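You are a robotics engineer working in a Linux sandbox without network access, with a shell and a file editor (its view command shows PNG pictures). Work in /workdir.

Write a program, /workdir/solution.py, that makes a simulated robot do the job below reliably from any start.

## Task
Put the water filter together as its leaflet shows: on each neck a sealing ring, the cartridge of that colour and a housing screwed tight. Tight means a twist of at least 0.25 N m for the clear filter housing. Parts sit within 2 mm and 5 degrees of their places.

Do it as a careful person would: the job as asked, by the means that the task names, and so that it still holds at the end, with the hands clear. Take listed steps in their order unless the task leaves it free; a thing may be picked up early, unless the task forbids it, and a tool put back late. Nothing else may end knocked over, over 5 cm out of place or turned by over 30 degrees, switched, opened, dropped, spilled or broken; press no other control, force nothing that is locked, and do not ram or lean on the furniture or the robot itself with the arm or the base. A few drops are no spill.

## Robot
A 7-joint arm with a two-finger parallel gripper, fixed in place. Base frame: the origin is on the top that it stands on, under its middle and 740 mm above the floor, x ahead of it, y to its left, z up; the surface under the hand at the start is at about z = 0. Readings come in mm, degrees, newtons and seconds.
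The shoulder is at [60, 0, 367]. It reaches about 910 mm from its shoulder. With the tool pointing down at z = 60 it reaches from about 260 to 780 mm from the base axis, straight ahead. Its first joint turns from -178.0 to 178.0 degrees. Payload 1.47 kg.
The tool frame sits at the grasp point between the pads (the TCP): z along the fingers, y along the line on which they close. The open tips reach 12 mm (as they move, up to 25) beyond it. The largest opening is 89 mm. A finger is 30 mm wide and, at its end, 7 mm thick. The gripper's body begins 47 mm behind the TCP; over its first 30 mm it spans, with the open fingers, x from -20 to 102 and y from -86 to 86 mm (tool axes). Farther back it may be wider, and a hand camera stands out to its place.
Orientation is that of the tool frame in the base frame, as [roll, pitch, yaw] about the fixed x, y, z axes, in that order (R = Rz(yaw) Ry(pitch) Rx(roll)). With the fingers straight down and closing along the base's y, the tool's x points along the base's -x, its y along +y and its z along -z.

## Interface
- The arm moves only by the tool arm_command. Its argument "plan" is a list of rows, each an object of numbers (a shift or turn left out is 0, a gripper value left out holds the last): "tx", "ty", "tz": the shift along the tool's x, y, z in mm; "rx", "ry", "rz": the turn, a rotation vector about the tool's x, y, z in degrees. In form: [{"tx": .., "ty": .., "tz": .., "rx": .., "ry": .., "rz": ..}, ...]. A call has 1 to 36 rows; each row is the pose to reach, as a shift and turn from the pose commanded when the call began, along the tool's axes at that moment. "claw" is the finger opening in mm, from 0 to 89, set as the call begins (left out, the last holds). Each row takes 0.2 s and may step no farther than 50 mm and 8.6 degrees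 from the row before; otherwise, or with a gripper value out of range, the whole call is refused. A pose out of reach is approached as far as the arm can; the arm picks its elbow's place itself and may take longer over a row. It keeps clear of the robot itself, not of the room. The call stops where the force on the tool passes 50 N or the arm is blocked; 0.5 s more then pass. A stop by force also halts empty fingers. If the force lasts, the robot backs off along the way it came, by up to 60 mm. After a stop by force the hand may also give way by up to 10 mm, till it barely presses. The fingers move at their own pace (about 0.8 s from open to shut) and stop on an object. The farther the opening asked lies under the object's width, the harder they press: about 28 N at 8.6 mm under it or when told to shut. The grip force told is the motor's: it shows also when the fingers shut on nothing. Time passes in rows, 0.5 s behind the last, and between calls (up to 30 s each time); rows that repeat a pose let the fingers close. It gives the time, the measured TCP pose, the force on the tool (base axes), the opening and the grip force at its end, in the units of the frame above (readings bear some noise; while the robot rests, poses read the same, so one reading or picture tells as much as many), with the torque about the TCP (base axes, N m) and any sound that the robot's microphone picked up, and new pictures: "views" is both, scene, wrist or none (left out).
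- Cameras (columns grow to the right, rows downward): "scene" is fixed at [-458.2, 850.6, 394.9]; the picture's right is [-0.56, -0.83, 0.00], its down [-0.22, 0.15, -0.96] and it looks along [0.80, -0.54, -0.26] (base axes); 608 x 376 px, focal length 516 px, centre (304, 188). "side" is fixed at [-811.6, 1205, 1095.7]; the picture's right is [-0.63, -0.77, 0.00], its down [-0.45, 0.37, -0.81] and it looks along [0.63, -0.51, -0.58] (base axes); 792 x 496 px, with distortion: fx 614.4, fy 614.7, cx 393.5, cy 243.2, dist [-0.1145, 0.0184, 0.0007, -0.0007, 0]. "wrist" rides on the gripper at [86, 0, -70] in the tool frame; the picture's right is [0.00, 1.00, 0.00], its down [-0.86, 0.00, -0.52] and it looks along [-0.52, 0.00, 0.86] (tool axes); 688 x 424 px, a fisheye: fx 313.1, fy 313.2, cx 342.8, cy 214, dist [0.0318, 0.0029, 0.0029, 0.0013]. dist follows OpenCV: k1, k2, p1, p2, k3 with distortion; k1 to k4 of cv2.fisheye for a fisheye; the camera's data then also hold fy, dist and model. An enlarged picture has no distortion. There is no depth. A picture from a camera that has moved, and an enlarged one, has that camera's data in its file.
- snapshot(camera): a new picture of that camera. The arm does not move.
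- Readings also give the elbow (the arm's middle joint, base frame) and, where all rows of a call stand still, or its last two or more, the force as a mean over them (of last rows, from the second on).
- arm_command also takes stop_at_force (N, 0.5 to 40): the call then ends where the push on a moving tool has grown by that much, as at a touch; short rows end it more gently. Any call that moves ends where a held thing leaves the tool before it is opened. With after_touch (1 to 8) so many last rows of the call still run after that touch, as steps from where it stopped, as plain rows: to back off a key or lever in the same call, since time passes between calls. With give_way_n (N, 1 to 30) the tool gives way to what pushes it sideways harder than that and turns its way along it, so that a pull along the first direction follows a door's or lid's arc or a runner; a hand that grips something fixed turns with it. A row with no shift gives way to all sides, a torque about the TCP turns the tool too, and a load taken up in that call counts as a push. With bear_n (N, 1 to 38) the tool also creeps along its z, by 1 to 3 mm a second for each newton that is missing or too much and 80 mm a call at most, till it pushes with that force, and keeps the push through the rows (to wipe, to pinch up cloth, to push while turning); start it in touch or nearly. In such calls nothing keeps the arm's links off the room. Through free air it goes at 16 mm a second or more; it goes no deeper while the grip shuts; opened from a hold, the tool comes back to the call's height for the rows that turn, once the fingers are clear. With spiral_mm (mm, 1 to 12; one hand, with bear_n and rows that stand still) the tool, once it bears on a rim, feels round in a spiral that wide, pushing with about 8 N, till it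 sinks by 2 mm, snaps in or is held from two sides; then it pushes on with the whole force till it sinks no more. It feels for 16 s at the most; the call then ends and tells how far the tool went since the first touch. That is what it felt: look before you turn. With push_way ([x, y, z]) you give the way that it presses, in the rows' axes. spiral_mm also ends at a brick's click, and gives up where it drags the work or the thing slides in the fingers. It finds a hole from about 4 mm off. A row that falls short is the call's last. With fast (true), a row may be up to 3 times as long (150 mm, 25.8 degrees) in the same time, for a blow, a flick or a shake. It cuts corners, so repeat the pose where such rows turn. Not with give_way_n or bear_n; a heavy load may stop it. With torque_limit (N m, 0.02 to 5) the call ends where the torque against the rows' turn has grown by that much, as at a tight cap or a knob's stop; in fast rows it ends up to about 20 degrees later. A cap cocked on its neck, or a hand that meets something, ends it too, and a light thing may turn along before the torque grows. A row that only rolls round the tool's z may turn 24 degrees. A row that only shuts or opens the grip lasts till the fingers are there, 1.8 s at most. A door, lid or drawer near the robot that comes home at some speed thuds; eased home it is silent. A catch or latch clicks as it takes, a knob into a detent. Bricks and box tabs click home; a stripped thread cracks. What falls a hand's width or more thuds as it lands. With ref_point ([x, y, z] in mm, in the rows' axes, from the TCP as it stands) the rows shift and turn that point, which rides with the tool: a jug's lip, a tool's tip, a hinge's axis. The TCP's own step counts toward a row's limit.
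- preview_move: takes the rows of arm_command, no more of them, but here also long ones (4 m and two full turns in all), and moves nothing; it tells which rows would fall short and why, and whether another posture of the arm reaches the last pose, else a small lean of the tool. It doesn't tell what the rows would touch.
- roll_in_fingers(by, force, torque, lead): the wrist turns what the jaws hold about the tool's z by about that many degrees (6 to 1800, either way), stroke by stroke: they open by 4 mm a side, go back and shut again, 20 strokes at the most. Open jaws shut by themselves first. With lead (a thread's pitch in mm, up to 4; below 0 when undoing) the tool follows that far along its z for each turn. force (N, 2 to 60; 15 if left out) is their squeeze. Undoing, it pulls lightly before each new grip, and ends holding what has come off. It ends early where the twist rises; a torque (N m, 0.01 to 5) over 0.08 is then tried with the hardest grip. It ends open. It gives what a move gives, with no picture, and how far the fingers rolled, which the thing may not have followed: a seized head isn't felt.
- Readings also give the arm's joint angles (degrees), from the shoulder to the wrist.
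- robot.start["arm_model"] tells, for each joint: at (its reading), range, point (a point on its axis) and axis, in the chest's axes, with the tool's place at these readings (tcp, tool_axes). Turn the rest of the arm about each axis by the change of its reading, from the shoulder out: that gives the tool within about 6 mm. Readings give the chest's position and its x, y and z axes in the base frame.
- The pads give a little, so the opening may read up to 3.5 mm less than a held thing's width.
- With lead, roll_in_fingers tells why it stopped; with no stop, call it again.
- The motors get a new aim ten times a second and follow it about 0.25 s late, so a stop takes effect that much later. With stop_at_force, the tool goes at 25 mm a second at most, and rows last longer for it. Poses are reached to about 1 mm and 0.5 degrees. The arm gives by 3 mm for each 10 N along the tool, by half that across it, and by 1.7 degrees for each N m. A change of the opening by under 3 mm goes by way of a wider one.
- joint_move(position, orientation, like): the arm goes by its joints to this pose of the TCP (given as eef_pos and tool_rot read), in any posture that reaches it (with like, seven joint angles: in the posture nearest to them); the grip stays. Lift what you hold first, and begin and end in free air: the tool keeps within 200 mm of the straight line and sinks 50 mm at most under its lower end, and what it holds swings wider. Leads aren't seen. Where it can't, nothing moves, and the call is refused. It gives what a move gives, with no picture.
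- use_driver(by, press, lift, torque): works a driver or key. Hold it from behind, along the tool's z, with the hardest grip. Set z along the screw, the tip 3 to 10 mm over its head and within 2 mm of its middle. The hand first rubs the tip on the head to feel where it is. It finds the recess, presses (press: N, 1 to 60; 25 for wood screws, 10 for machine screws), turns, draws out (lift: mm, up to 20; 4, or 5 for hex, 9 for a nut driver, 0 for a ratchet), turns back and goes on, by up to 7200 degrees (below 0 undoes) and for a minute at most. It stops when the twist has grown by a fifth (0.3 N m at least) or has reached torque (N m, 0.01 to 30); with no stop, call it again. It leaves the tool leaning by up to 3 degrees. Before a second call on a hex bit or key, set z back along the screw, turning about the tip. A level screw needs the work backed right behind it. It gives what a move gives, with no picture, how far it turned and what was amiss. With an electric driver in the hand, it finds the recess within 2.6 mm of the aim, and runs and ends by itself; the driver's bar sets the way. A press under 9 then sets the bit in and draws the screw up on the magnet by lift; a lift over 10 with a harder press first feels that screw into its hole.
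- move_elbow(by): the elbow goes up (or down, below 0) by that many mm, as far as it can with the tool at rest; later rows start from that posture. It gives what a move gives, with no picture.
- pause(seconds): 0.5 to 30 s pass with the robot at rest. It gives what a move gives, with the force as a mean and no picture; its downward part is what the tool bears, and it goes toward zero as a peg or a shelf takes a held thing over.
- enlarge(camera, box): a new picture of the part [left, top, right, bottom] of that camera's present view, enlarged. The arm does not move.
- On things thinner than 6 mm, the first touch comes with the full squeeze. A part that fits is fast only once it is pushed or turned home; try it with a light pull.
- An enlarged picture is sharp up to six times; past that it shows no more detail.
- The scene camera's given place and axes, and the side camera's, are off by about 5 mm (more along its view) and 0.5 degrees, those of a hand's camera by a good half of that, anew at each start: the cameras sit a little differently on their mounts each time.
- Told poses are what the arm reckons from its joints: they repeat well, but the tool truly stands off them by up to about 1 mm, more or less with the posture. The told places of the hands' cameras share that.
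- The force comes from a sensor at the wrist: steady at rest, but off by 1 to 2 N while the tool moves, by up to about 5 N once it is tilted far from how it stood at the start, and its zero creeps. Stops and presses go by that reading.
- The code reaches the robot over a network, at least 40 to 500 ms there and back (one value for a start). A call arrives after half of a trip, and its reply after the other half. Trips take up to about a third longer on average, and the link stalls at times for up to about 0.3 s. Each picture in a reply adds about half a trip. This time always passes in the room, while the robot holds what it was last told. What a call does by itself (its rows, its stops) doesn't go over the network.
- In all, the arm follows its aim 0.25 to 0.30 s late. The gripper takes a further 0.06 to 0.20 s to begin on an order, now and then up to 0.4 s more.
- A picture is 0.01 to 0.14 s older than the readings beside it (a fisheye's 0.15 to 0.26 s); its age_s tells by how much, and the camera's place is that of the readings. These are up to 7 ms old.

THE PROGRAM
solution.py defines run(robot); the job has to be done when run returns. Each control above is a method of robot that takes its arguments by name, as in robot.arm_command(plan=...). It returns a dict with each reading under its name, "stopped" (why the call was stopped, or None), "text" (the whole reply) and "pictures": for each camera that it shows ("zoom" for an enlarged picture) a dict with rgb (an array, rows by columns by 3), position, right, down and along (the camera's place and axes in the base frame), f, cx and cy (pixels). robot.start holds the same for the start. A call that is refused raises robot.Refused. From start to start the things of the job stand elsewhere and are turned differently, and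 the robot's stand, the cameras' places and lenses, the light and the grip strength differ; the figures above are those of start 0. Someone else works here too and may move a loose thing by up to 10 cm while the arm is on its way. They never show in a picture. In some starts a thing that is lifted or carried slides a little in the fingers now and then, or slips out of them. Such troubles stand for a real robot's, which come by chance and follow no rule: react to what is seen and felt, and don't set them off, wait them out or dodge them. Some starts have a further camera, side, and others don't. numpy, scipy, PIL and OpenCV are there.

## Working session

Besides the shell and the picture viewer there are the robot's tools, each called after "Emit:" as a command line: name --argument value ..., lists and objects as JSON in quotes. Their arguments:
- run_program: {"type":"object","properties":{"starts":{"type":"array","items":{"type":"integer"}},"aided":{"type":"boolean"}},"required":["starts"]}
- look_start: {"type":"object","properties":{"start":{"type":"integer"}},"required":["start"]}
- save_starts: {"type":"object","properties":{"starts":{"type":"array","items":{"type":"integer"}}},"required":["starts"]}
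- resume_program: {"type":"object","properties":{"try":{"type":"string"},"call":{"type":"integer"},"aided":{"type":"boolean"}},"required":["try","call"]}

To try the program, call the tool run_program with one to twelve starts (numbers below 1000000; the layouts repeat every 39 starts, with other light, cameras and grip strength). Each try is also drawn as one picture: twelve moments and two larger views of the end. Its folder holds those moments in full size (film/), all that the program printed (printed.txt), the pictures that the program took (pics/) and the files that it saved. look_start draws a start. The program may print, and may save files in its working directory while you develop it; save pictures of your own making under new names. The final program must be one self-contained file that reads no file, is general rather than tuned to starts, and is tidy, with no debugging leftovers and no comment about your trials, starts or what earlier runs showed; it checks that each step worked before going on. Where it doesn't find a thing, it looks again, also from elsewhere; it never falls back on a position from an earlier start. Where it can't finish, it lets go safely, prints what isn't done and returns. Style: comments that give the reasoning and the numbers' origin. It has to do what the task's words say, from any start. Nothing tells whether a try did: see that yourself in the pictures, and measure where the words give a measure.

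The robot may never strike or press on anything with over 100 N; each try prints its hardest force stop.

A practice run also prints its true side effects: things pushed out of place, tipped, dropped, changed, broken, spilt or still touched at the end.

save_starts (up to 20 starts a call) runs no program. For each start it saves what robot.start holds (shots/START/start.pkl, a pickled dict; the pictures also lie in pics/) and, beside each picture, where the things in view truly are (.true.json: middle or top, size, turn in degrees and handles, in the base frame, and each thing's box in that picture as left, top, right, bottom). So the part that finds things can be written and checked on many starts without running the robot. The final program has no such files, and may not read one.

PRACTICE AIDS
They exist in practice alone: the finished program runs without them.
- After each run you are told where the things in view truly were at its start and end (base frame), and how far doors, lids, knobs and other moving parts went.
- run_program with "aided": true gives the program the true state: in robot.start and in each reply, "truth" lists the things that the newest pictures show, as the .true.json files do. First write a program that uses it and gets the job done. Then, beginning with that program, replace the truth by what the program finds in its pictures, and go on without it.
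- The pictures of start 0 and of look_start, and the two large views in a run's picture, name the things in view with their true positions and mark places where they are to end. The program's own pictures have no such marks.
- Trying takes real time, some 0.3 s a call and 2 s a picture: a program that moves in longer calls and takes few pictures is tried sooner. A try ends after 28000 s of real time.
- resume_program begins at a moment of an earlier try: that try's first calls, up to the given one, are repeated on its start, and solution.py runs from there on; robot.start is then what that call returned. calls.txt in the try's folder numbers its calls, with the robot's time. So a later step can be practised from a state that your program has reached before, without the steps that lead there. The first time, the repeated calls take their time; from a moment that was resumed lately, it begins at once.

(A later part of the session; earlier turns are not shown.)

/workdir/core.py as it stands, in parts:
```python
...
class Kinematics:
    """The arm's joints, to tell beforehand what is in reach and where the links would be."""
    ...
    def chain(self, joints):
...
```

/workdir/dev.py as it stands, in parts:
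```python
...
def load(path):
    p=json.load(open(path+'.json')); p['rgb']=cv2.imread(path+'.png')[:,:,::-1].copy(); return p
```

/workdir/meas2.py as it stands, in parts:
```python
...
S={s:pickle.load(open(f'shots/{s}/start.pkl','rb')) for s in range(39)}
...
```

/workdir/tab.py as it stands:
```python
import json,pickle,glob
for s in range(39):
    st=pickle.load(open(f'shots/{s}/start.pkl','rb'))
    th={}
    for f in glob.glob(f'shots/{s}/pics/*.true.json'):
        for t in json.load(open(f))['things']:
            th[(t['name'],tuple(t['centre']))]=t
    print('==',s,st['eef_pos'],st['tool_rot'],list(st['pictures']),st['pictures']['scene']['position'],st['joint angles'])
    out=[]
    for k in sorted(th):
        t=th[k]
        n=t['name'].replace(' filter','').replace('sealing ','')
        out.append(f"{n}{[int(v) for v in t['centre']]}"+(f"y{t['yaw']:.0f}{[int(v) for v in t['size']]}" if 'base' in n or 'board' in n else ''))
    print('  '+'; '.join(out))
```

```bash
cd /workdir && python3 tab.py; ls runs; cat head.py; ls shots/0 shots/0/pics; python3 -c "
import json;print(json.dumps(json.load(open('shots/5/pics/'+sorted(__import__('os').listdir('shots/5/pics'))[2])))[:3000])"
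```

```text
== 0 [148.2, 482.1, 277.2] [-180.0, 0.0, -180.0] ['scene', 'wrist', 'side'] [-458.2  850.6  394.9] [74.0, 6.9, 5.9, 117.2, -0.9, 56.0, -99.7]
  black cartridge[264, 60, 52]; clear housing[99, 533, 51]; clear housing[330, 618, 63]; clear housing[378, 316, 63]; filter base[213, 300, 79]y-90[351, 92, 135]; green parts board[279, 315, 10]y-90[740, 300, 20]; orange cartridge[247, -81, 40]; red ring[184, 530, 22]; red ring[279, 530, 22]; red ring[374, 530, 22]; white cartridge[384, 108, 52]
== 1 [348.1, 104.1, 361.0] [-180.0, 0.0, -180.0] ['scene', 'wrist', 'side'] [499.5 844.8 531. ] [60.3, -40.9, -31.7, 140.8, -20.7, 76.4, -139.6]
  black cartridge[385, -141, 52]; clear housing[445, -31, 63]; clear housing[472, 177, 63]; clear housing[778, 57, 26]; filter base[257, -44, 79]y-135[351, 92, 135]; green parts board[314, -81, 10]y-135[740, 300, 20]; orange cartridge[83, -292, 52]; red ring[399, 139, 22]; red ring[466, 71, 22]; red ring[533, 4, 22]; white cartridge[281, -237, 52]
== 2 [439.7, -145.8, 292.5] [-180.0, 0.1, -179.9] ['scene', 'wrist', 'side'] [  10.5  -21.1 1042.9] [-109.4, -52.2, 72.1, 129.3, 50.2, 78.4, 119.2]
  black cartridge[206, -383, 52]; clear housing[335, -108, 63]; clear housing[350, 162, 63]; clear housing[552, -27, 63]; filter base[186, -115, 79]y-135[351, 92, 135]; filter leaflet[422, -374, 133]; green parts board[243, -151, 10]y-135[740, 300, 20]; orange cartridge[-137, -294, 40]; red ring[328, 68, 22]; red ring[395, 1, 22]; red ring[462, -67, 22]; white cartridge[247, -264, 52]
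== 3 [397.3, -187.0, 286.2] [180.0, 0.0, -180.0] ['scene', 'wrist', 'side'] [1070.8  271.5  380.7] [-64.0, -16.0, 33.4, 137.8, 10.5, 56.1, 142.5]
  black cartridge[212, -411, 52]; clear housing[434, -347, 63]; clear housing[604, -456, 51]; clear housing[619, -100, 51]; filter base[300, -213, 79]y-180[351, 92, 135]; filter leaflet[326, -557, 133]; green parts board[315, -279, 10]y-180[740, 300, 20]; orange cartridge[59, -340, 52]; red ring[530, -374, 22]; red ring[530, -279, 22]; red ring[530, -184, 22]; white cartridge[143, -382, 52]
== 4 [437.3, 306.5, 294.7] [-180.0, 0.0, -179.9] ['scene', 'wrist', 'side'] [-146.4 1049.6  480.6] [29.0, 5.0, 10.4, 116.6, -1.0, 58.5, -140.3]
  black cartridge[381, -10, 52]; clear housing[192, 507, 63]; clear housing[311, 292, 63]; clear housing[524, 634, 26]; filter base[213, 200, 79]y-90[351, 92, 135]; filter leaflet[564, 225, 133]; green parts board[279, 215, 10]y-90[740, 300, 20]; orange cartridge[366, -154, 52]; red ring[184, 430, 22]; red ring[279, 430, 22]; red ring[374, 430, 22]; white cartridge[262, -214, 16]
== 5 [437.5, -151.2, 360.0] [180.0, 0.0, -180.0] ['scene', 'wrist', 'side'] [1110.1  350.4  541.6] [-52.2, -15.0, 27.5, 125.3, 7.5, 68.3, 151.8]
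  black cartridge[278, -331, 52]; clear housing[610, -197, 63]; clear housing[644, -279, 63]; clear housing[752, -460, 25]; filter base[300, -213, 79]y-180[351, 92, 135]; green parts board[315, -279, 10]y-180[740, 300, 20]; orange cartridge[346, -356, 52]; red ring[530, -374, 22]; red ring[530, -279, 22]; red ring[530, -184, 22]; white cartridge[72, -486, 16]
== 6 [445.2, -285.7, 271.7] [-179.9, 0.0, -179.9] ['scene', 'wrist', 'side'] [ 648.9 1020.9  614.6] [-22.3, 5.4, -14.6, 120.2, 1.6, 54.5, 142.1]
  black cartridge[218, -478, 16]; clear housing[394, -103, 63]; clear housing[494, 127, 63]; clear housing[603, 26, 63]; filter base[222, -80, 79]y-135[351, 92, 135]; filter leaflet[449, -350, 133]; green parts board[279, -116, 10]y-135[740, 300, 20]; orange cartridge[11, -368, 52]; red ring[363, 103, 22]; red ring[431, 36, 22]; red ring[498, -31, 22]; white cartridge[81, -389, 52]
== 7 [399.8, -332.7, 334.5] [-180.0, 0.0, 180.0] ['scene', 'wrist', 'side'] [595.8 665.  475.3] [-43.0, 0.9, -1.4, 114.7, 0.0, 64.4, 135.6]
  black cartridge[140, -453, 52]; clear housing[337, 261, 26]; clear housing[356, -134, 63]; clear housing[580, -68, 51]; filter base[186, -115, 79]y-135[351, 92, 135]; filter leaflet[436, -342, 133]; green parts board[243, -151, 10]y-135[740, 300, 20]; orange cartridge[25, -448, 52]; red ring[328, 68, 22]; red ring[395, 1, 22]; red ring[462, -67, 22]; white cartridge[-110, -303, 52]
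== 8 [220.9, -392.8, 350.9] [180.0, 0.0, 179.9] ['scene', 'wrist', 'side'] [944.  346.3 533. ] [-71.4, -9.5, 3.5, 123.2, 0.6, 66.2, 111.9]
  black cartridge[-23, -247, 52]; clear housing[630, -279, 63]; clear housing[648, -172, 63]; clear housing[650, -353, 63]; filter base[300, -213, 79]y-180[351, 92, 135]; filter leaflet[260, -555, 133]; green parts board[315, -279, 10]y-180[740, 300, 20]; orange cartridge[363, -409, 52]; red ring[530, -374, 22]; red ring[530, -279, 22]; red ring[530, -184, 22]; white cartridge[-10, -307, 52]
== 9 [444.2, -130.4, 281.0] [180.0, 0.0, -180.0] ['scene', 'wrist', 'side'] [1008.4  310.1  338.6] [-107.0, -51.5, 73.6, 130.5, 50.7, 76.4, 121.6]
  black cartridge[-51, -296, 52]; clear housing[461, -310, 63]; clear housing[652, -297, 63]; clear housing[654, -521, 26]; filter base[300, -213, 79]y-180[351, 92, 135]; green parts board[315, -279, 10]y-180[740, 300, 20]; orange cartridge[301, -332, 52]; red ring[530, -374, 22]; red ring[530, -279, 22]; red ring[530, -184, 22]; white cartridge[117, -399, 52]
== 10 [-9.7, 527.6, 261.2] [180.0, 0.0, 180.0] ['scene', 'wrist', 'side'] [-166.6 1079.5  456.8] [92.2, 15.6, 5.8, 108.4, -1.9, 56.1, -81.2]
  black cartridge[403, 240, 52]; clear housing[201, 652, 63]; clear housing[299, 647, 63]; clear housing[364, 327, 63]; filter base[213, 300, 79]y-90[351, 92, 135]; green parts board[279, 315, 10]y-90[740, 300, 20]; orange cartridge[391, 129, 52]; red ring[184, 530, 22]; red ring[279, 530, 22]; red ring[374, 530, 22]; white cartridge[264, 77, 52]
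== 11 [183.7, -421.0, 362.7] [-180.0, 0.0, 180.0] ['scene', 'wrist', 'side'] [1124.4  215.9  416.4] [-76.7, -7.1, 2.9, 118.8, 0.4, 68.3, 106.0]
  black cartridge[162, -345, 52]; clear housing[284, -304, 63]; clear housing[609, -84, 51]; clear housing[612, -336, 63]; filter base[300, -213, 79]y-180[351, 92, 135]; filter leaflet[295, -542, 133]; green parts board[315, -279, 10]y-180[740, 300, 20]; orange cartridge[-17, -186, 52]; red ring[530, -374, 22]; red ring[530, -279, 22]; red ring[530, -184, 22]; white cartridge[-19, -425, 52]
== 12 [448.9, -187.3, 302.1] [-180.0, 0.2, 179.9] ['scene', 'wrist', 'side'] [433.5 618.2 534.8] [-42.1, -5.9, 15.9, 127.5, 2.0, 58.0, 152.8]
  black cartridge[-38, -377, 52]; clear housing[310, 181, 51]; clear housing[390, 61, 63]; clear housing[483, -36, 63]; filter base[151, -150, 79]y-135[351, 92, 135]; filter leaflet[368, -406, 133]; green parts board[208, -187, 10]y-135[740, 300, 20]; orange cartridge[105, -462, 52]; red ring[293, 32, 22]; red ring[360, -35, 22]; red ring[427, -102, 22]; white cartridge[172, -343, 52]
== 13 [456.0, -79.2, 302.1] [-180.0, 0.0, 180.0] ['scene', 'wrist', 'side'] [663.3 978.1 458.2] [-99.9, -54.1, 70.4, 128.6, 50.6, 81.1, 128.3]
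  black cartridge[95, -334, 52]; clear housing[312, -198, 63]; clear housing[350, 128, 63]; clear housing[611, -133, 25]; filter base[151, -150, 79]y-135[351, 92, 135]; filter leaflet[370, -409, 133]; green parts board[208, -187, 10]y-135[740, 300, 20]; orange cartridge[256, -293, 52]; red napkin[560, 189, 15]; red ring[293, 32, 22]; red ring[360, -35, 22]; red ring[427, -102, 22]; white cartridge[-71, -395, 52]
== 14 [255.0, -427.9, 306.1] [180.0, 0.0, 180.0] ['scene', 'wrist', 'side'] [1264.9  408.9  645. ] [-66.1, 1.4, 0.7, 118.9, 0.0, 59.7, 114.5]
  black cartridge[77, -377, 52]; clear housing[376, -394, 63]; clear housing[627, -522, 26]; clear housing[630, -306, 63]; filter base[300, -213, 79]y-180[351, 92, 135]; filter leaflet[339, -551, 133]; green parts board[315, -279, 10]y-180[740, 300, 20]; orange cartridge[165, -335, 52]; red ring[530, -374, 22]; red ring[530, -279, 22]; red ring[530, -184, 22]; white cartridge[-24, -168, 52]
== 15 [325.5, -199.0, 274.7] [-180.0, 0.0, 180.0] ['scene', 'wrist', 'side'] [946.3 276.7 435.4] [-50.7, -24.0, 13.3, 148.7, 6.6, 54.9, 137.6]
  black cartridge[58, -332, 52]; clear housing[286, -98, 51]; clear housing[423, -145, 63]; clear housing[554, -491, 25]; filter base[100, -213, 79]y-180[351, 92, 135]; green parts board[115, -279, 10]y-180[740, 300, 20]; orange cartridge[-232, -298, 52]; red napkin[630, -262, 15]; red ring[330, -374, 22]; red ring[330, -279, 22]; red ring[330, -184, 22]; white cartridge[-149, -249, 52]
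== 16 [484.7, 214.4, 294.4] [180.0, 0.0, 180.0] ['scene', 'wrist', 'side'] [ 506.5 1109.1  585.3] [12.6, 3.2, 14.4, 118.9, -1.0, 58.0, -152.5]
  black cartridge[215, -334, 52]; clear housing[212, 180, 26]; clear housing[359, 136, 63]; clear housing[537, -56, 63]; orange cartridge[283, -224, 52]; red napkin[560, 189, 15]; red ring[293, 32, 22]; red ring[360, -35, 22]; red ring[427, -102, 22]; white cartridge[177, -392, 52]
== 17 [483.4, 76.2, 356.5] [-179.9, 0.0, 180.0] ['scene', 'wrist', 'side'] [1143.6   12.9  350.7] [93.3, -33.2, -69.1, 119.5, -31.9, 76.0, -143.7]
  black cartridge[-35, -376, 52]; clear housing[428, -315, 63]; clear housing[544, -41, 25]; clear housing[583, -88, 51]; orange cartridge[238, -386, 52]; red ring[530, -374, 22]; red ring[530, -279, 22]; red ring[530, -184, 22]; white cartridge[267, -297, 52]
== 18 [462.7, -1.4, 287.6] [180.0, 0.0, 179.9] ['scene', 'wrist', 'side'] [1349.6 -576.1  638. ] [75.8, -31.4, -68.9, 132.7, -32.8, 63.8, -153.9]
  black cartridge[-243, -296, 52]; clear housing[319, -86, 51]; clear housing[430, -279, 63]; clear housing[551, -481, 25]; orange cartridge[-170, -228, 52]; red napkin[630, -262, 15]; red ring[330, -374, 22]; red ring[330, -279, 22]; red ring[330, -184, 22]; white cartridge[25, -380, 52]
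== 19 [200.8, -393.8, 281.9] [180.0, 0.0, 180.0] ['scene', 'wrist', 'side'] [1055.9   -5.3  524.9] [-74.1, -6.7, 3.7, 132.1, 0.5, 54.6, 109.3]
  black cartridge[135, -300, 52]; clear housing[344, -298, 63]; clear housing[396, -386, 63]; clear housing[647, -268, 63]; filter base[300, -213, 79]y-180[351, 92, 135]; filter leaflet[279, -566, 133]; green parts board[315, -279, 10]y-180[740, 300, 20]; orange cartridge[-43, -211, 52]; red ring[530, -374, 22]; red ring[530, -279, 22]; red ring[530, -184, 22]; white cartridge[-26, -301, 52]
== 20 [372.4, -284.3, 320.3] [-180.0, 0.0, 180.0] ['scene', 'wrist', 'side'] [1389.7  371.2  661.7] [-49.2, -8.5, 6.6, 127.3, 1.1, 61.1, 136.8]
  black cartridge[124, -411, 52]; clear housing[429, -373, 63]; clear housing[558, -101, 51]; clear housing[615, -193, 63]; filter base[300, -213, 79]y180[351, 92, 135]; filter leaflet[292, -554, 133]; green parts board[315, -279, 10]y180[740, 300, 20]; orange cartridge[231, -326, 52]; red ring[530, -374, 22]; red ring[530, -279, 22]; red ring[530, -184, 22]; white cartridge[66, -474, 16]
== 21 [129.5, -371.1, 364.6] [-179.9, -0.1, -179.9] ['scene', 'wrist', 'side'] [742.1 261.4 494.2] [-85.5, -19.2, 5.4, 130.0, 1.8, 69.1, 98.9]
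  black cartridge[-259, -304, 52]; clear housing[97, -343, 63]; clear housing[298, -89, 51]; clear housing[326, -472, 51]; filter base[0, -213, 79]y-180[351, 92, 135]; filter leaflet[3, -558, 133]; green parts board[15, -279, 10]y-180[740, 300, 20]; orange cartridge[-170, -300, 52]; red ring[230, -374, 22]; red ring[230, -279, 22]; red ring[230, -184, 22]; white cartridge[-249, -424, 52]
== 22 [193.5, -373.9, 334.3] [179.9, 0.0, 180.0] ['scene', 'wrist', 'side'] [935.  404.5 352.9] [-76.5, -14.1, 5.7, 130.4, 1.6, 63.7, 108.3]
  black cartridge[237, -392, 52]; clear housing[435, -402, 63]; clear housing[607, -281, 63]; clear housing[663, -463, 51]; filter base[300, -213, 79]y-180[351, 92, 135]; filter leaflet[312, -548, 133]; green parts board[315, -279, 10]y-180[740, 300, 20]; orange cartridge[182, -377, 52]; red ring[530, -374, 22]; red ring[530, -279, 22]; red ring[530, -184, 22]; white cartridge[18, -321, 52]
== 23 [459.9, -47.7, 334.7] [179.9, -0.1, -180.0] ['scene', 'wrist', 'side'] [1218.8  653.5  487.9] [-93.4, -50.6, 66.7, 125.6, 45.6, 83.2, 135.3]
  black cartridge[168, -384, 52]; clear housing[420, -375, 63]; clear housing[603, -309, 63]; clear housing[638, -48, 26]; filter base[300, -213, 79]y180[351, 92, 135]; green parts board[315, -279, 10]y180[740, 300, 20]; orange cartridge[328, -302, 52]; red ring[530, -374, 22]; red ring[530, -279, 22]; red ring[530, -184, 22]; white cartridge[-99, -295, 16]
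== 24 [312.9, 310.7, 319.1] [180.0, 0.0, 179.9] ['scene', 'wrist', 'side'] [331.7 825.8 485.4] [44.6, -12.7, 5.9, 131.6, 1.5, 61.0, -130.3]
  black cartridge[325, -137, 52]; clear housing[327, 201, 51]; clear housing[428, 209, 63]; clear housing[684, 31, 51]; orange cartridge[250, -285, 52]; red ring[399, 139, 22]; red ring[466, 71, 22]; red ring[533, 4, 22]; white cartridge[54, -415, 16]
== 25 [364.7, 141.8, 354.9] [-179.9, -0.1, 179.9] ['scene', 'wrist', 'side'] [491.3 828.9 443.5] [63.1, -32.6, -31.7, 137.4, -17.3, 72.1, -138.8]
  black cartridge[95, -241, 52]; clear housing[438, 249, 63]; clear housing[492, -69, 63]; clear housing[709, 5, 26]; filter base[257, -44, 79]y-135[351, 92, 135]; green parts board[314, -81, 10]y-135[740, 300, 20]; orange cartridge[379, -156, 52]; red ring[399, 139, 22]; red ring[466, 71, 22]; red ring[533, 4, 22]; white cartridge[104, -312, 52]
== 26 [459.6, -56.7, 298.9] [-179.9, 0.1, -180.0] ['scene', 'wrist', 'side'] [452.5 761.4 469.9] [-95.7, -52.4, 70.8, 129.3, 49.6, 79.2, 132.4]
  black cartridge[221, -308, 52]; clear housing[320, 257, 25]; clear housing[364, -158, 63]; clear housing[472, 130, 63]; filter base[222, -80, 79]y-135[351, 92, 135]; filter leaflet[482, -316, 133]; green parts board[279, -116, 10]y-135[740, 300, 20]; orange cartridge[28, -474, 16]; red ring[363, 103, 22]; red ring[431, 36, 22]; red ring[498, -31, 22]; white cartridge[122, -307, 52]
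== 27 [370.6, -209.3, 307.3] [-180.0, 0.0, 179.9] ['scene', 'wrist', 'side'] [867.8 158.  522. ] [-53.5, -18.0, 18.2, 137.7, 6.4, 59.6, 140.7]
  black cartridge[-47, -385, 52]; clear housing[178, -339, 63]; clear housing[380, -279, 63]; clear housing[449, -520, 25]; filter base[50, -213, 79]y-180[351, 92, 135]; green parts board[65, -279, 10]y-180[740, 300, 20]; orange cartridge[45, -404, 52]; red napkin[580, -262, 15]; red ring[280, -374, 22]; red ring[280, -279, 22]; red ring[280, -184, 22]; white cartridge[69, -309, 52]
== 28 [460.5, -49.7, 355.4] [-180.0, 0.0, -179.9] ['scene', 'wrist', 'side'] [1081.5  381.8  562.3] [-94.4, -51.0, 64.7, 123.0, 44.7, 86.4, 135.0]
  black cartridge[103, -314, 52]; clear housing[618, -426, 63]; clear housing[664, -91, 51]; clear housing[768, -473, 25]; filter base[300, -213, 79]y-180[351, 92, 135]; green parts board[315, -279, 10]y-180[740, 300, 20]; orange cartridge[1, -240, 52]; red ring[530, -374, 22]; red ring[530, -279, 22]; red ring[530, -184, 22]; white cartridge[-34, -343, 52]
== 29 [427.5, -14.3, 303.7] [-180.0, 0.1, 179.9] ['scene', 'wrist', 'side'] [872.5  33.4 525.3] [-99.8, 58.0, 115.4, 135.0, -50.5, 83.2, -139.7]
  black cartridge[82, -304, 52]; clear housing[178, -380, 63]; clear housing[364, -85, 51]; clear housing[372, -426, 63]; orange cartridge[-355, -336, 16]; red napkin[580, -262, 15]; red ring[280, -374, 22]; red ring[280, -279, 22]; red ring[280, -184, 22]; white cartridge[-195, -416, 52]
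== 30 [414.4, -206.1, 338.0] [-180.0, 0.0, 180.0] ['scene', 'wrist', 'side'] [1512.9  492.8  526.5] [-47.3, -12.2, 16.0, 127.6, 3.7, 64.2, 146.7]
  black cartridge[-35, -342, 52]; clear housing[249, -89, 51]; clear housing[355, -291, 63]; clear housing[401, -518, 25]; orange cartridge[-281, -384, 52]; red napkin[580, -262, 15]; red ring[280, -374, 22]; red ring[280, -279, 22]; red ring[280, -184, 22]; white cartridge[-138, -389, 52]
== 31 [255.8, -336.5, 345.7] [180.0, 0.0, -179.8] ['scene', 'wrist', 'side'] [1110.5  262.5  531.2] [-65.5, -16.2, 5.2, 130.4, 1.6, 65.7, 118.7]
  black cartridge[309, -403, 52]; clear housing[626, -305, 63]; clear housing[659, -35, 26]; clear housing[719, -475, 25]; filter base[300, -213, 79]y180[351, 92, 135]; filter leaflet[347, -549, 133]; green parts board[315, -279, 10]y180[740, 300, 20]; orange cartridge[274, -336, 52]; red ring[530, -374, 22]; red ring[530, -279, 22]; red ring[530, -184, 22]; white cartridge[-100, -253, 16]
== 32 [399.7, 288.3, 290.8] [-179.9, 0.0, -179.9] ['scene', 'wrist', 'side'] [ 690.5 1036.1  413.9] [34.8, -2.2, 5.5, 125.6, 0.1, 56.6, -139.9]
  black cartridge[-165, -266, 16]; clear housing[332, -120, 63]; clear housing[406, -50, 63]; clear housing[552, 71, 63]; orange cartridge[3, -318, 52]; red napkin[631, 260, 15]; red ring[363, 103, 22]; red ring[431, 36, 22]; red ring[498, -31, 22]; white cartridge[270, -197, 52]
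== 33 [268.7, -344.9, 361.7] [180.0, 0.0, 180.0] ['scene', 'wrist', 'side'] [1158.3  109.6  480.2] [-65.0, -14.0, 5.7, 125.8, 1.5, 68.2, 119.9]
  black cartridge[247, -392, 52]; clear housing[460, -314, 63]; clear housing[566, -93, 51]; clear housing[663, -533, 25]; filter base[300, -213, 79]y-180[351, 92, 135]; filter leaflet[260, -560, 133]; green parts board[315, -279, 10]y-180[740, 300, 20]; orange cartridge[-86, -228, 40]; red ring[530, -374, 22]; red ring[530, -279, 22]; red ring[530, -184, 22]; white cartridge[67, -295, 52]
== 34 [451.8, -101.5, 319.3] [180.0, 0.0, -179.9] ['scene', 'wrist', 'side'] [966.2 292.6 531.9] [-103.2, -53.9, 68.5, 126.7, 49.2, 83.4, 125.4]
  black cartridge[190, -363, 52]; clear housing[595, -97, 51]; clear housing[634, -304, 63]; clear housing[656, -462, 51]; filter base[300, -213, 79]y-180[351, 92, 135]; green parts board[315, -279, 10]y-180[740, 300, 20]; orange cartridge[6, -286, 52]; red ring[530, -374, 22]; red ring[530, -279, 22]; red ring[530, -184, 22]; white cartridge[216, -414, 52]
== 35 [176.3, -404.8, 327.3] [-180.0, 0.0, 180.0] ['scene', 'wrist', 'side'] [1161.5   36.5  446.1] [-77.9, -9.1, 3.7, 126.7, 0.7, 62.3, 105.5]
  black cartridge[82, -348, 52]; clear housing[380, -343, 63]; clear housing[519, -92, 51]; clear housing[616, -49, 26]; filter base[300, -213, 79]y180[351, 92, 135]; filter leaflet[203, -548, 133]; green parts board[315, -279, 10]y180[740, 300, 20]; orange cartridge[146, -356, 52]; red ring[530, -374, 22]; red ring[530, -279, 22]; red ring[530, -184, 22]; white cartridge[34, -275, 52]
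== 36 [75.7, 502.2, 273.7] [180.0, 0.0, -179.9] ['scene', 'wrist', 'side'] [-486.5  724.5  387.6] [82.8, 9.3, 5.7, 114.7, -1.1, 56.1, -91.0]
  black cartridge[321, -61, 52]; clear housing[45, 435, 25]; clear housing[222, 419, 63]; clear housing[396, 244, 63]; orange cartridge[360, -252, 52]; red napkin[262, 630, 15]; red ring[184, 330, 22]; red ring[279, 330, 22]; red ring[374, 330, 22]; white cartridge[390, -43, 52]
== 37 [232.2, -404.6, 329.6] [180.0, 0.0, -180.0] ['scene', 'wrist', 'side'] [1021.   173.1  481.1] [-69.4, -5.6, 2.4, 122.8, 0.2, 62.9, 112.8]
  black cartridge[278, -384, 52]; clear housing[622, -403, 63]; clear housing[640, -98, 51]; clear housing[656, -260, 63]; filter base[300, -213, 79]y-180[351, 92, 135]; filter leaflet[296, -551, 133]; green parts board[315, -279, 10]y-180[740, 300, 20]; orange cartridge[-18, -257, 52]; red ring[530, -374, 22]; red ring[530, -279, 22]; red ring[530, -184, 22]; white cartridge[111, -296, 52]
== 38 [452.8, -96.5, 303.9] [180.0, 0.0, -179.9] ['scene', 'wrist', 'side'] [1357.9  368.9  637.7] [-102.6, -54.2, 70.3, 128.3, 50.5, 81.5, 125.7]
  black cartridge[56, -424, 52]; clear housing[573, -94, 51]; clear housing[631, -308, 63]; clear housing[643, -457, 51]; filter base[300, -213, 79]y-180[351, 92, 135]; green parts board[315, -279, 10]y-180[740, 300, 20]; orange cartridge[358, -411, 52]; red ring[530, -374, 22]; red ring[530, -279, 22]; red ring[530, -184, 22]; white cartridge[-82, -167, 40]
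003_start0
004_start0
005_start0
006_start0
007_start0
008_start0
009_start0
009_start10
010_start0
011_start0
012_start21
import numpy as np, pickle, cv2, json
from scipy.spatial.transform import Rotation as Rot
def Rm(rpy): return Rot.from_euler('xyz',rpy,degrees=True).as_matrix()
class Cam:
    def __init__(s,p):
        s.rgb=p.get('rgb'); s.o=np.array(p['position'],float)
        M=np.array([p['right'],p['down'],p['along']],float).T
        u,_,v=np.linalg.svd(M); s.R=u@v
        s.f=np.array([p['f'],p.get('fy',p['f'])]); s.c=np.array([p['cx'],p['cy']],float)
        s.model=p.get('model'); s.k=np.array(p.get('dist',[0]*5),float)
    def px(s,P):
        q=(np.asarray(P,float)-s.o)@s.R
        if s.model=='fisheye':
            r=np.hypot(q[...,0],q[...,1])+1e-12; t=np.arctan2(r,q[...,2]); t2=t*t
            td=t*(1+t2*(s.k[0]+t2*(s.k[1]+t2*(s.k[2]+t2*s.k[3]))))
            return q[...,:2]*(td/r)[...,None]*s.f+s.c
        x=q[...,:2]/q[...,2:]
        if s.model=='radial':
            r2=(x*x).sum(-1,keepdims=True); x=x*(1+r2*(s.k[0]+r2*s.k[1]))
        return x*s.f+s.c
    def ray(s,uv):
        x=(np.asarray(uv,float)-s.c)/s.f
        if s.model=='fisheye':
            td=np.linalg.norm(x,axis=-1,keepdims=True)+1e-12; t=td.copy()
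            for _ in range(8):
                t2=t*t; t=td/(1+t2*(s.k[0]+t2*(s.k[1]+t2*(s.k[2]+t2*s.k[3]))))
            d=np.concatenate([x/td*np.sin(t),np.cos(t)],-1)
        else:
            y=x.copy()
            if s.model=='radial':
                for _ in range(8):
                    r2=(y*y).sum(-1,keepdims=True); y=x/(1+r2*(s.k[0]+r2*s.k[1]))
            d=np.concatenate([y,np.ones_like(y[...,:1])],-1)
        return d@s.R.T
    def on(s,uv,z):
        d=s.ray(uv); return s.o+d*((z-s.o[2])/d[...,2:])
def brief(o):
    t=o['text'].split('\n')
    skip=('elbow','chest','joints allow')
    return ' | '.join(x for x in t if not x.startswith(skip))
class A:
    def __init__(s,robot):
        s.r=robot; s.p=np.array(robot.start['eef_pos'],float); s.R=Rm(robot.start['tool_rot']); s.n=0; s.quiet=False
    def rows(s,p,R=None,step=40,astep=8):
        p=np.array(p,float); R=s.R if R is None else R
        d=s.R.T@(p-s.p); rv=Rot.from_matrix(s.R.T@R).as_rotvec(degrees=True)
        n=int(max(np.ceil(np.linalg.norm(d)/step),np.ceil(np.linalg.norm(rv)/astep),1))
        return [dict(zip(['tx','ty','tz','rx','ry','rz'],map(float,np.r_[d,rv]*(i+1)/n))) for i in range(n)]
    def go(s,p,R=None,step=40,hold=0,**k):
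        plan=s.rows(p,R,step); plan+=[plan[-1]]*hold
        o=s.r.arm_command(plan=plan,**k); s.p=np.array(p,float); s.R=s.R if R is None else R
        if o['stopped'] or 'bear_n' in k: s.sync(o)
        if not s.quiet: print('go',np.round(p,1),k,brief(o))
        return o
    def sync(s,o):
        s.p=np.array(o['eef_pos'],float); s.R=Rm(o['tool_rot'])
    def claw(s,w,n=5):
        o=s.r.arm_command(plan=[{}]*n if False else [{'tx':0}]*n,claw=w); print('claw',w,brief(o)); return o
    def keep(s,o):
        pickle.dump(o,open(f'o{s.n}.pkl','wb')); s.n+=1; return o
    def snap(s): return s.keep(s.r.snapshot(camera='wrist'))
    def zoom(s,cam,P,half):
        if cam=='wrist':
            pic=dict(s.r.start['pictures']['wrist']); pic['position']=s.p+s.R@[86,0,-70]
            pic['right']=s.R@[0,1,0]; pic['down']=s.R@[-.8565,0,-.5162]; pic['along']=s.R@[-.5162,0,.8565]
        else: pic=s.r.start['pictures'][cam]
        c=Cam(pic); u,v=c.px(P); h=half/np.linalg.norm(c.o-P)*c.f[0]
        H,W=pic['rgb'].shape[:2]
        return s.keep(s.r.enlarge(camera=cam,box=[int(max(0,u-h)),int(max(0,v-h)),int(min(W,u+h)),int(min(H,v+h))]))
def down(yaw,tilt=0):
    return Rot.from_euler('z',yaw,degrees=True).as_matrix()@np.diag([-1.,1,-1])@Rot.from_euler('y',tilt,degrees=True).as_matrix()
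def truth(o,name=''):
    for t in o.get('truth',[]):
        if name in t['name']: print('   T',t['name'],t['centre'],t.get('size'),'yaw',t.get('yaw'),'tilt',t.get('tilt'),{k:v for k,v in t.items() if k not in('name','centre','size','yaw','tilt','box','foot_top_z')})
shots/0:
pics
start.pkl

shots/0/pics:
000_scene.json
000_scene.png
000_scene.true.json
000_side.json
000_side.png
000_side.true.json
000_wrist.json
000_wrist.png
000_wrist.true.json
{"time_s": 0.0, "things": [{"name": "red sealing ring", "centre": [530.0, -184.0, 22.0], "size": [53.0, 53.0, 4.0], "yaw": 0.0, "tilt": 0, "foot_top_z": [20.0, 24.0], "box": [299, 268, 330, 286]}, {"name": "white filter cartridge", "centre": [72.0, -486.0, 16.0], "size": [32.0, 32.0, 80.0], "yaw": 0.0, "tilt": 90, "foot_top_z": [-3.0, 35.0], "box": [331, 162, 361, 180]}, {"name": "red sealing ring", "centre": [530.0, -279.0, 22.0], "size": [53.0, 53.0, 4.0], "yaw": 0.0, "tilt": 0, "foot_top_z": [20.0, 24.0], "box": [264, 250, 292, 266]}, {"name": "black filter cartridge", "centre": [278.0, -331.0, 52.0], "size": [32.0, 32.0, 80.0], "yaw": -85.0, "tilt": 0, "foot_top_z": [12.0, 92.0], "box": [334, 178, 349, 216]}, {"name": "red sealing ring", "centre": [530.0, -374.0, 22.0], "size": [53.0, 53.0, 4.0], "yaw": 0.0, "tilt": 0, "foot_top_z": [20.0, 24.0], "box": [232, 234, 259, 249]}, {"name": "orange filter cartridge", "centre": [346.0, -356.0, 52.0], "size": [32.0, 32.0, 80.0], "yaw": 126.0, "tilt": 0, "foot_top_z": [12.0, 92.0], "box": [306, 184, 321, 222]}, {"name": "clear filter housing", "centre": [610.0, -197.0, 63.0], "size": [51.0, 51.0, 102.0], "yaw": -37.0, "tilt": 0, "foot_top_z": [12.0, 114.0], "box": [261, 242, 293, 307]}, {"name": "clear filter housing", "centre": [644.0, -279.0, 63.0], "size": [51.0, 51.0, 102.0], "yaw":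 159.0, "tilt": 0, "foot_top_z": [12.0, 114.0], "box": [214, 233, 247, 296]}, {"name": "clear filter housing", "centre": [752.0, -460.0, 25.0], "size": [51.0, 51.0, 102.0], "yaw": -123.0, "tilt": 91, "foot_top_z": [-11.0, 61.0], "box": [93, 248, 153, 284]}, {"name": "filter base", "centre": [300.0, -213.0, 79.0], "size": [351.0, 92.0, 135.0], "yaw": -180.0, "tilt": 0, "foot_top_z": [12.0, 147.0], "box": [313, 154, 427, 266]}, {"name": "green parts board", "centre": [315.0, -279.0, 10.0], "size": [740.0, 300.0, 20.0], "yaw": -180.0, "tilt": 0, "foot_top_z": [0.0, 20.0], "box": [165, 166, 478, 341]}]}
```

View /workdir/start0/pics/000_side.png

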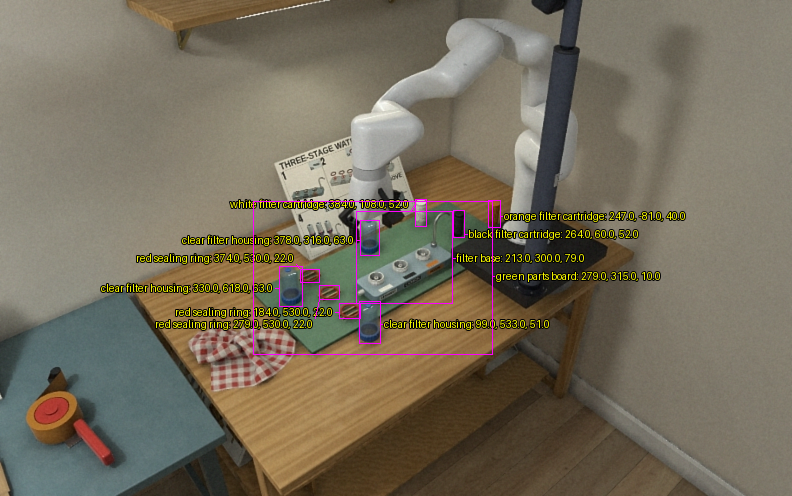

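View /workdir/start0/pics/000_wrist.png

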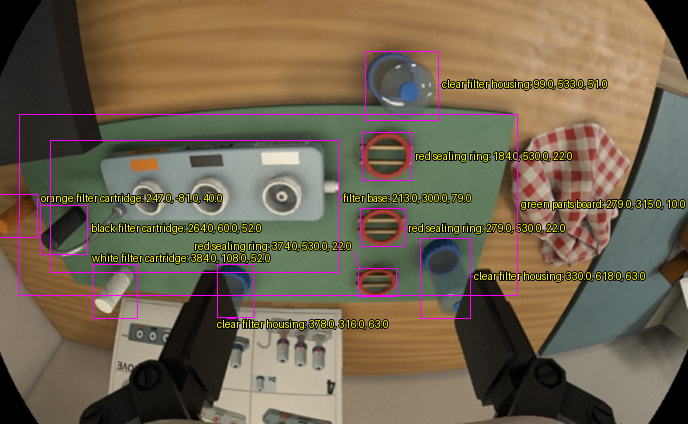

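```bash
cd /workdir && python3 -c "
from core import *
import meas2,pickle,glob
np.set_printoptions(precision=1)
st=meas2.S[0]; k=Kinematics(st); print(k.limits)
p,a,t=k.chain(np.array([0,0,0,90,0,90,0.])); print(p,a,t.p,t.rot)
for f in sorted(glob.glob('runs/010_start0/*.pkl'))[:12]:
    o=pickle.load(open(f,'rb')); print(f,{c:(v['rgb'].shape,round(v['f'])) for c,v in o['pictures'].items()})
print(st['pictures']['wrist'].keys(), st.keys())
"; ls runs/012_start21; cat runs/012_start21/printed.txt | cut -c1-400 | head -30
```

```text
[[-175.  175.]
 [-116.  118.]
 [-175.  175.]
 [  -3.  181.]
 [-175.  175.]
 [ -95.  178.]
 [-175.  175.]]
[[ 59.9  -0.1 367. ]
 [ 59.9  -0.1 367. ]
 [ 59.9  -0.1 660. ]
 [112.4  -0.  660. ]
 [454.9   0.  737.5]
 [454.9   0.  737.5]
 [530.8   0.1 640.4]] [[ 0.  0.  1.]
 [-0.  1.  0.]
 [ 0.  0.  1.]
 [-0.  1.  0.]
 [ 1.  0. -0.]
 [-0.  1.  0.]
 [-0.  0. -1.]] [530.4   0.1 490.5] [[ 1.  0.  0.]
 [ 0. -1. -0.]
 [ 0.  0. -1.]]
runs/010_start0/o0.pkl {'zoom': ((688, 688, 3), 984)}
runs/010_start0/o1.pkl {'zoom': ((688, 688, 3), 618)}
runs/010_start0/o10.pkl {'wrist': ((424, 688, 3), 313)}
runs/010_start0/o11.pkl {'wrist': ((424, 688, 3), 313)}
runs/010_start0/o12.pkl {'zoom': ((688, 688, 3), 1414)}
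runs/010_start0/o2.pkl {'wrist': ((424, 688, 3), 313)}
runs/010_start0/o3.pkl {'zoom': ((688, 688, 3), 1395)}
runs/010_start0/o4.pkl {'zoom': ((688, 688, 3), 1336)}
runs/010_start0/o5.pkl {'zoom': ((688, 688, 3), 1265)}
runs/010_start0/o6.pkl {'wrist': ((424, 688, 3), 313)}
runs/010_start0/o7.pkl {'wrist': ((424, 688, 3), 313)}
runs/010_start0/o8.pkl {'zoom': ((688, 688, 3), 862)}
dict_keys(['position', 'right', 'down', 'along', 'f', 'cx', 'cy', 'fy', 'dist', 'model', 'age_s', 'rgb']) dict_keys(['stopped', 'text', 'time', 'eef_pos', 'tool_rot', 'force', 'torque', 'gripper_width', 'grasp_force', 'joint angles', 'elbow', 'chest position', 'chest axes', 'pictures', 'arm_model'])
picscat: runs/012_start21/printed.txt: No such file or directory
```

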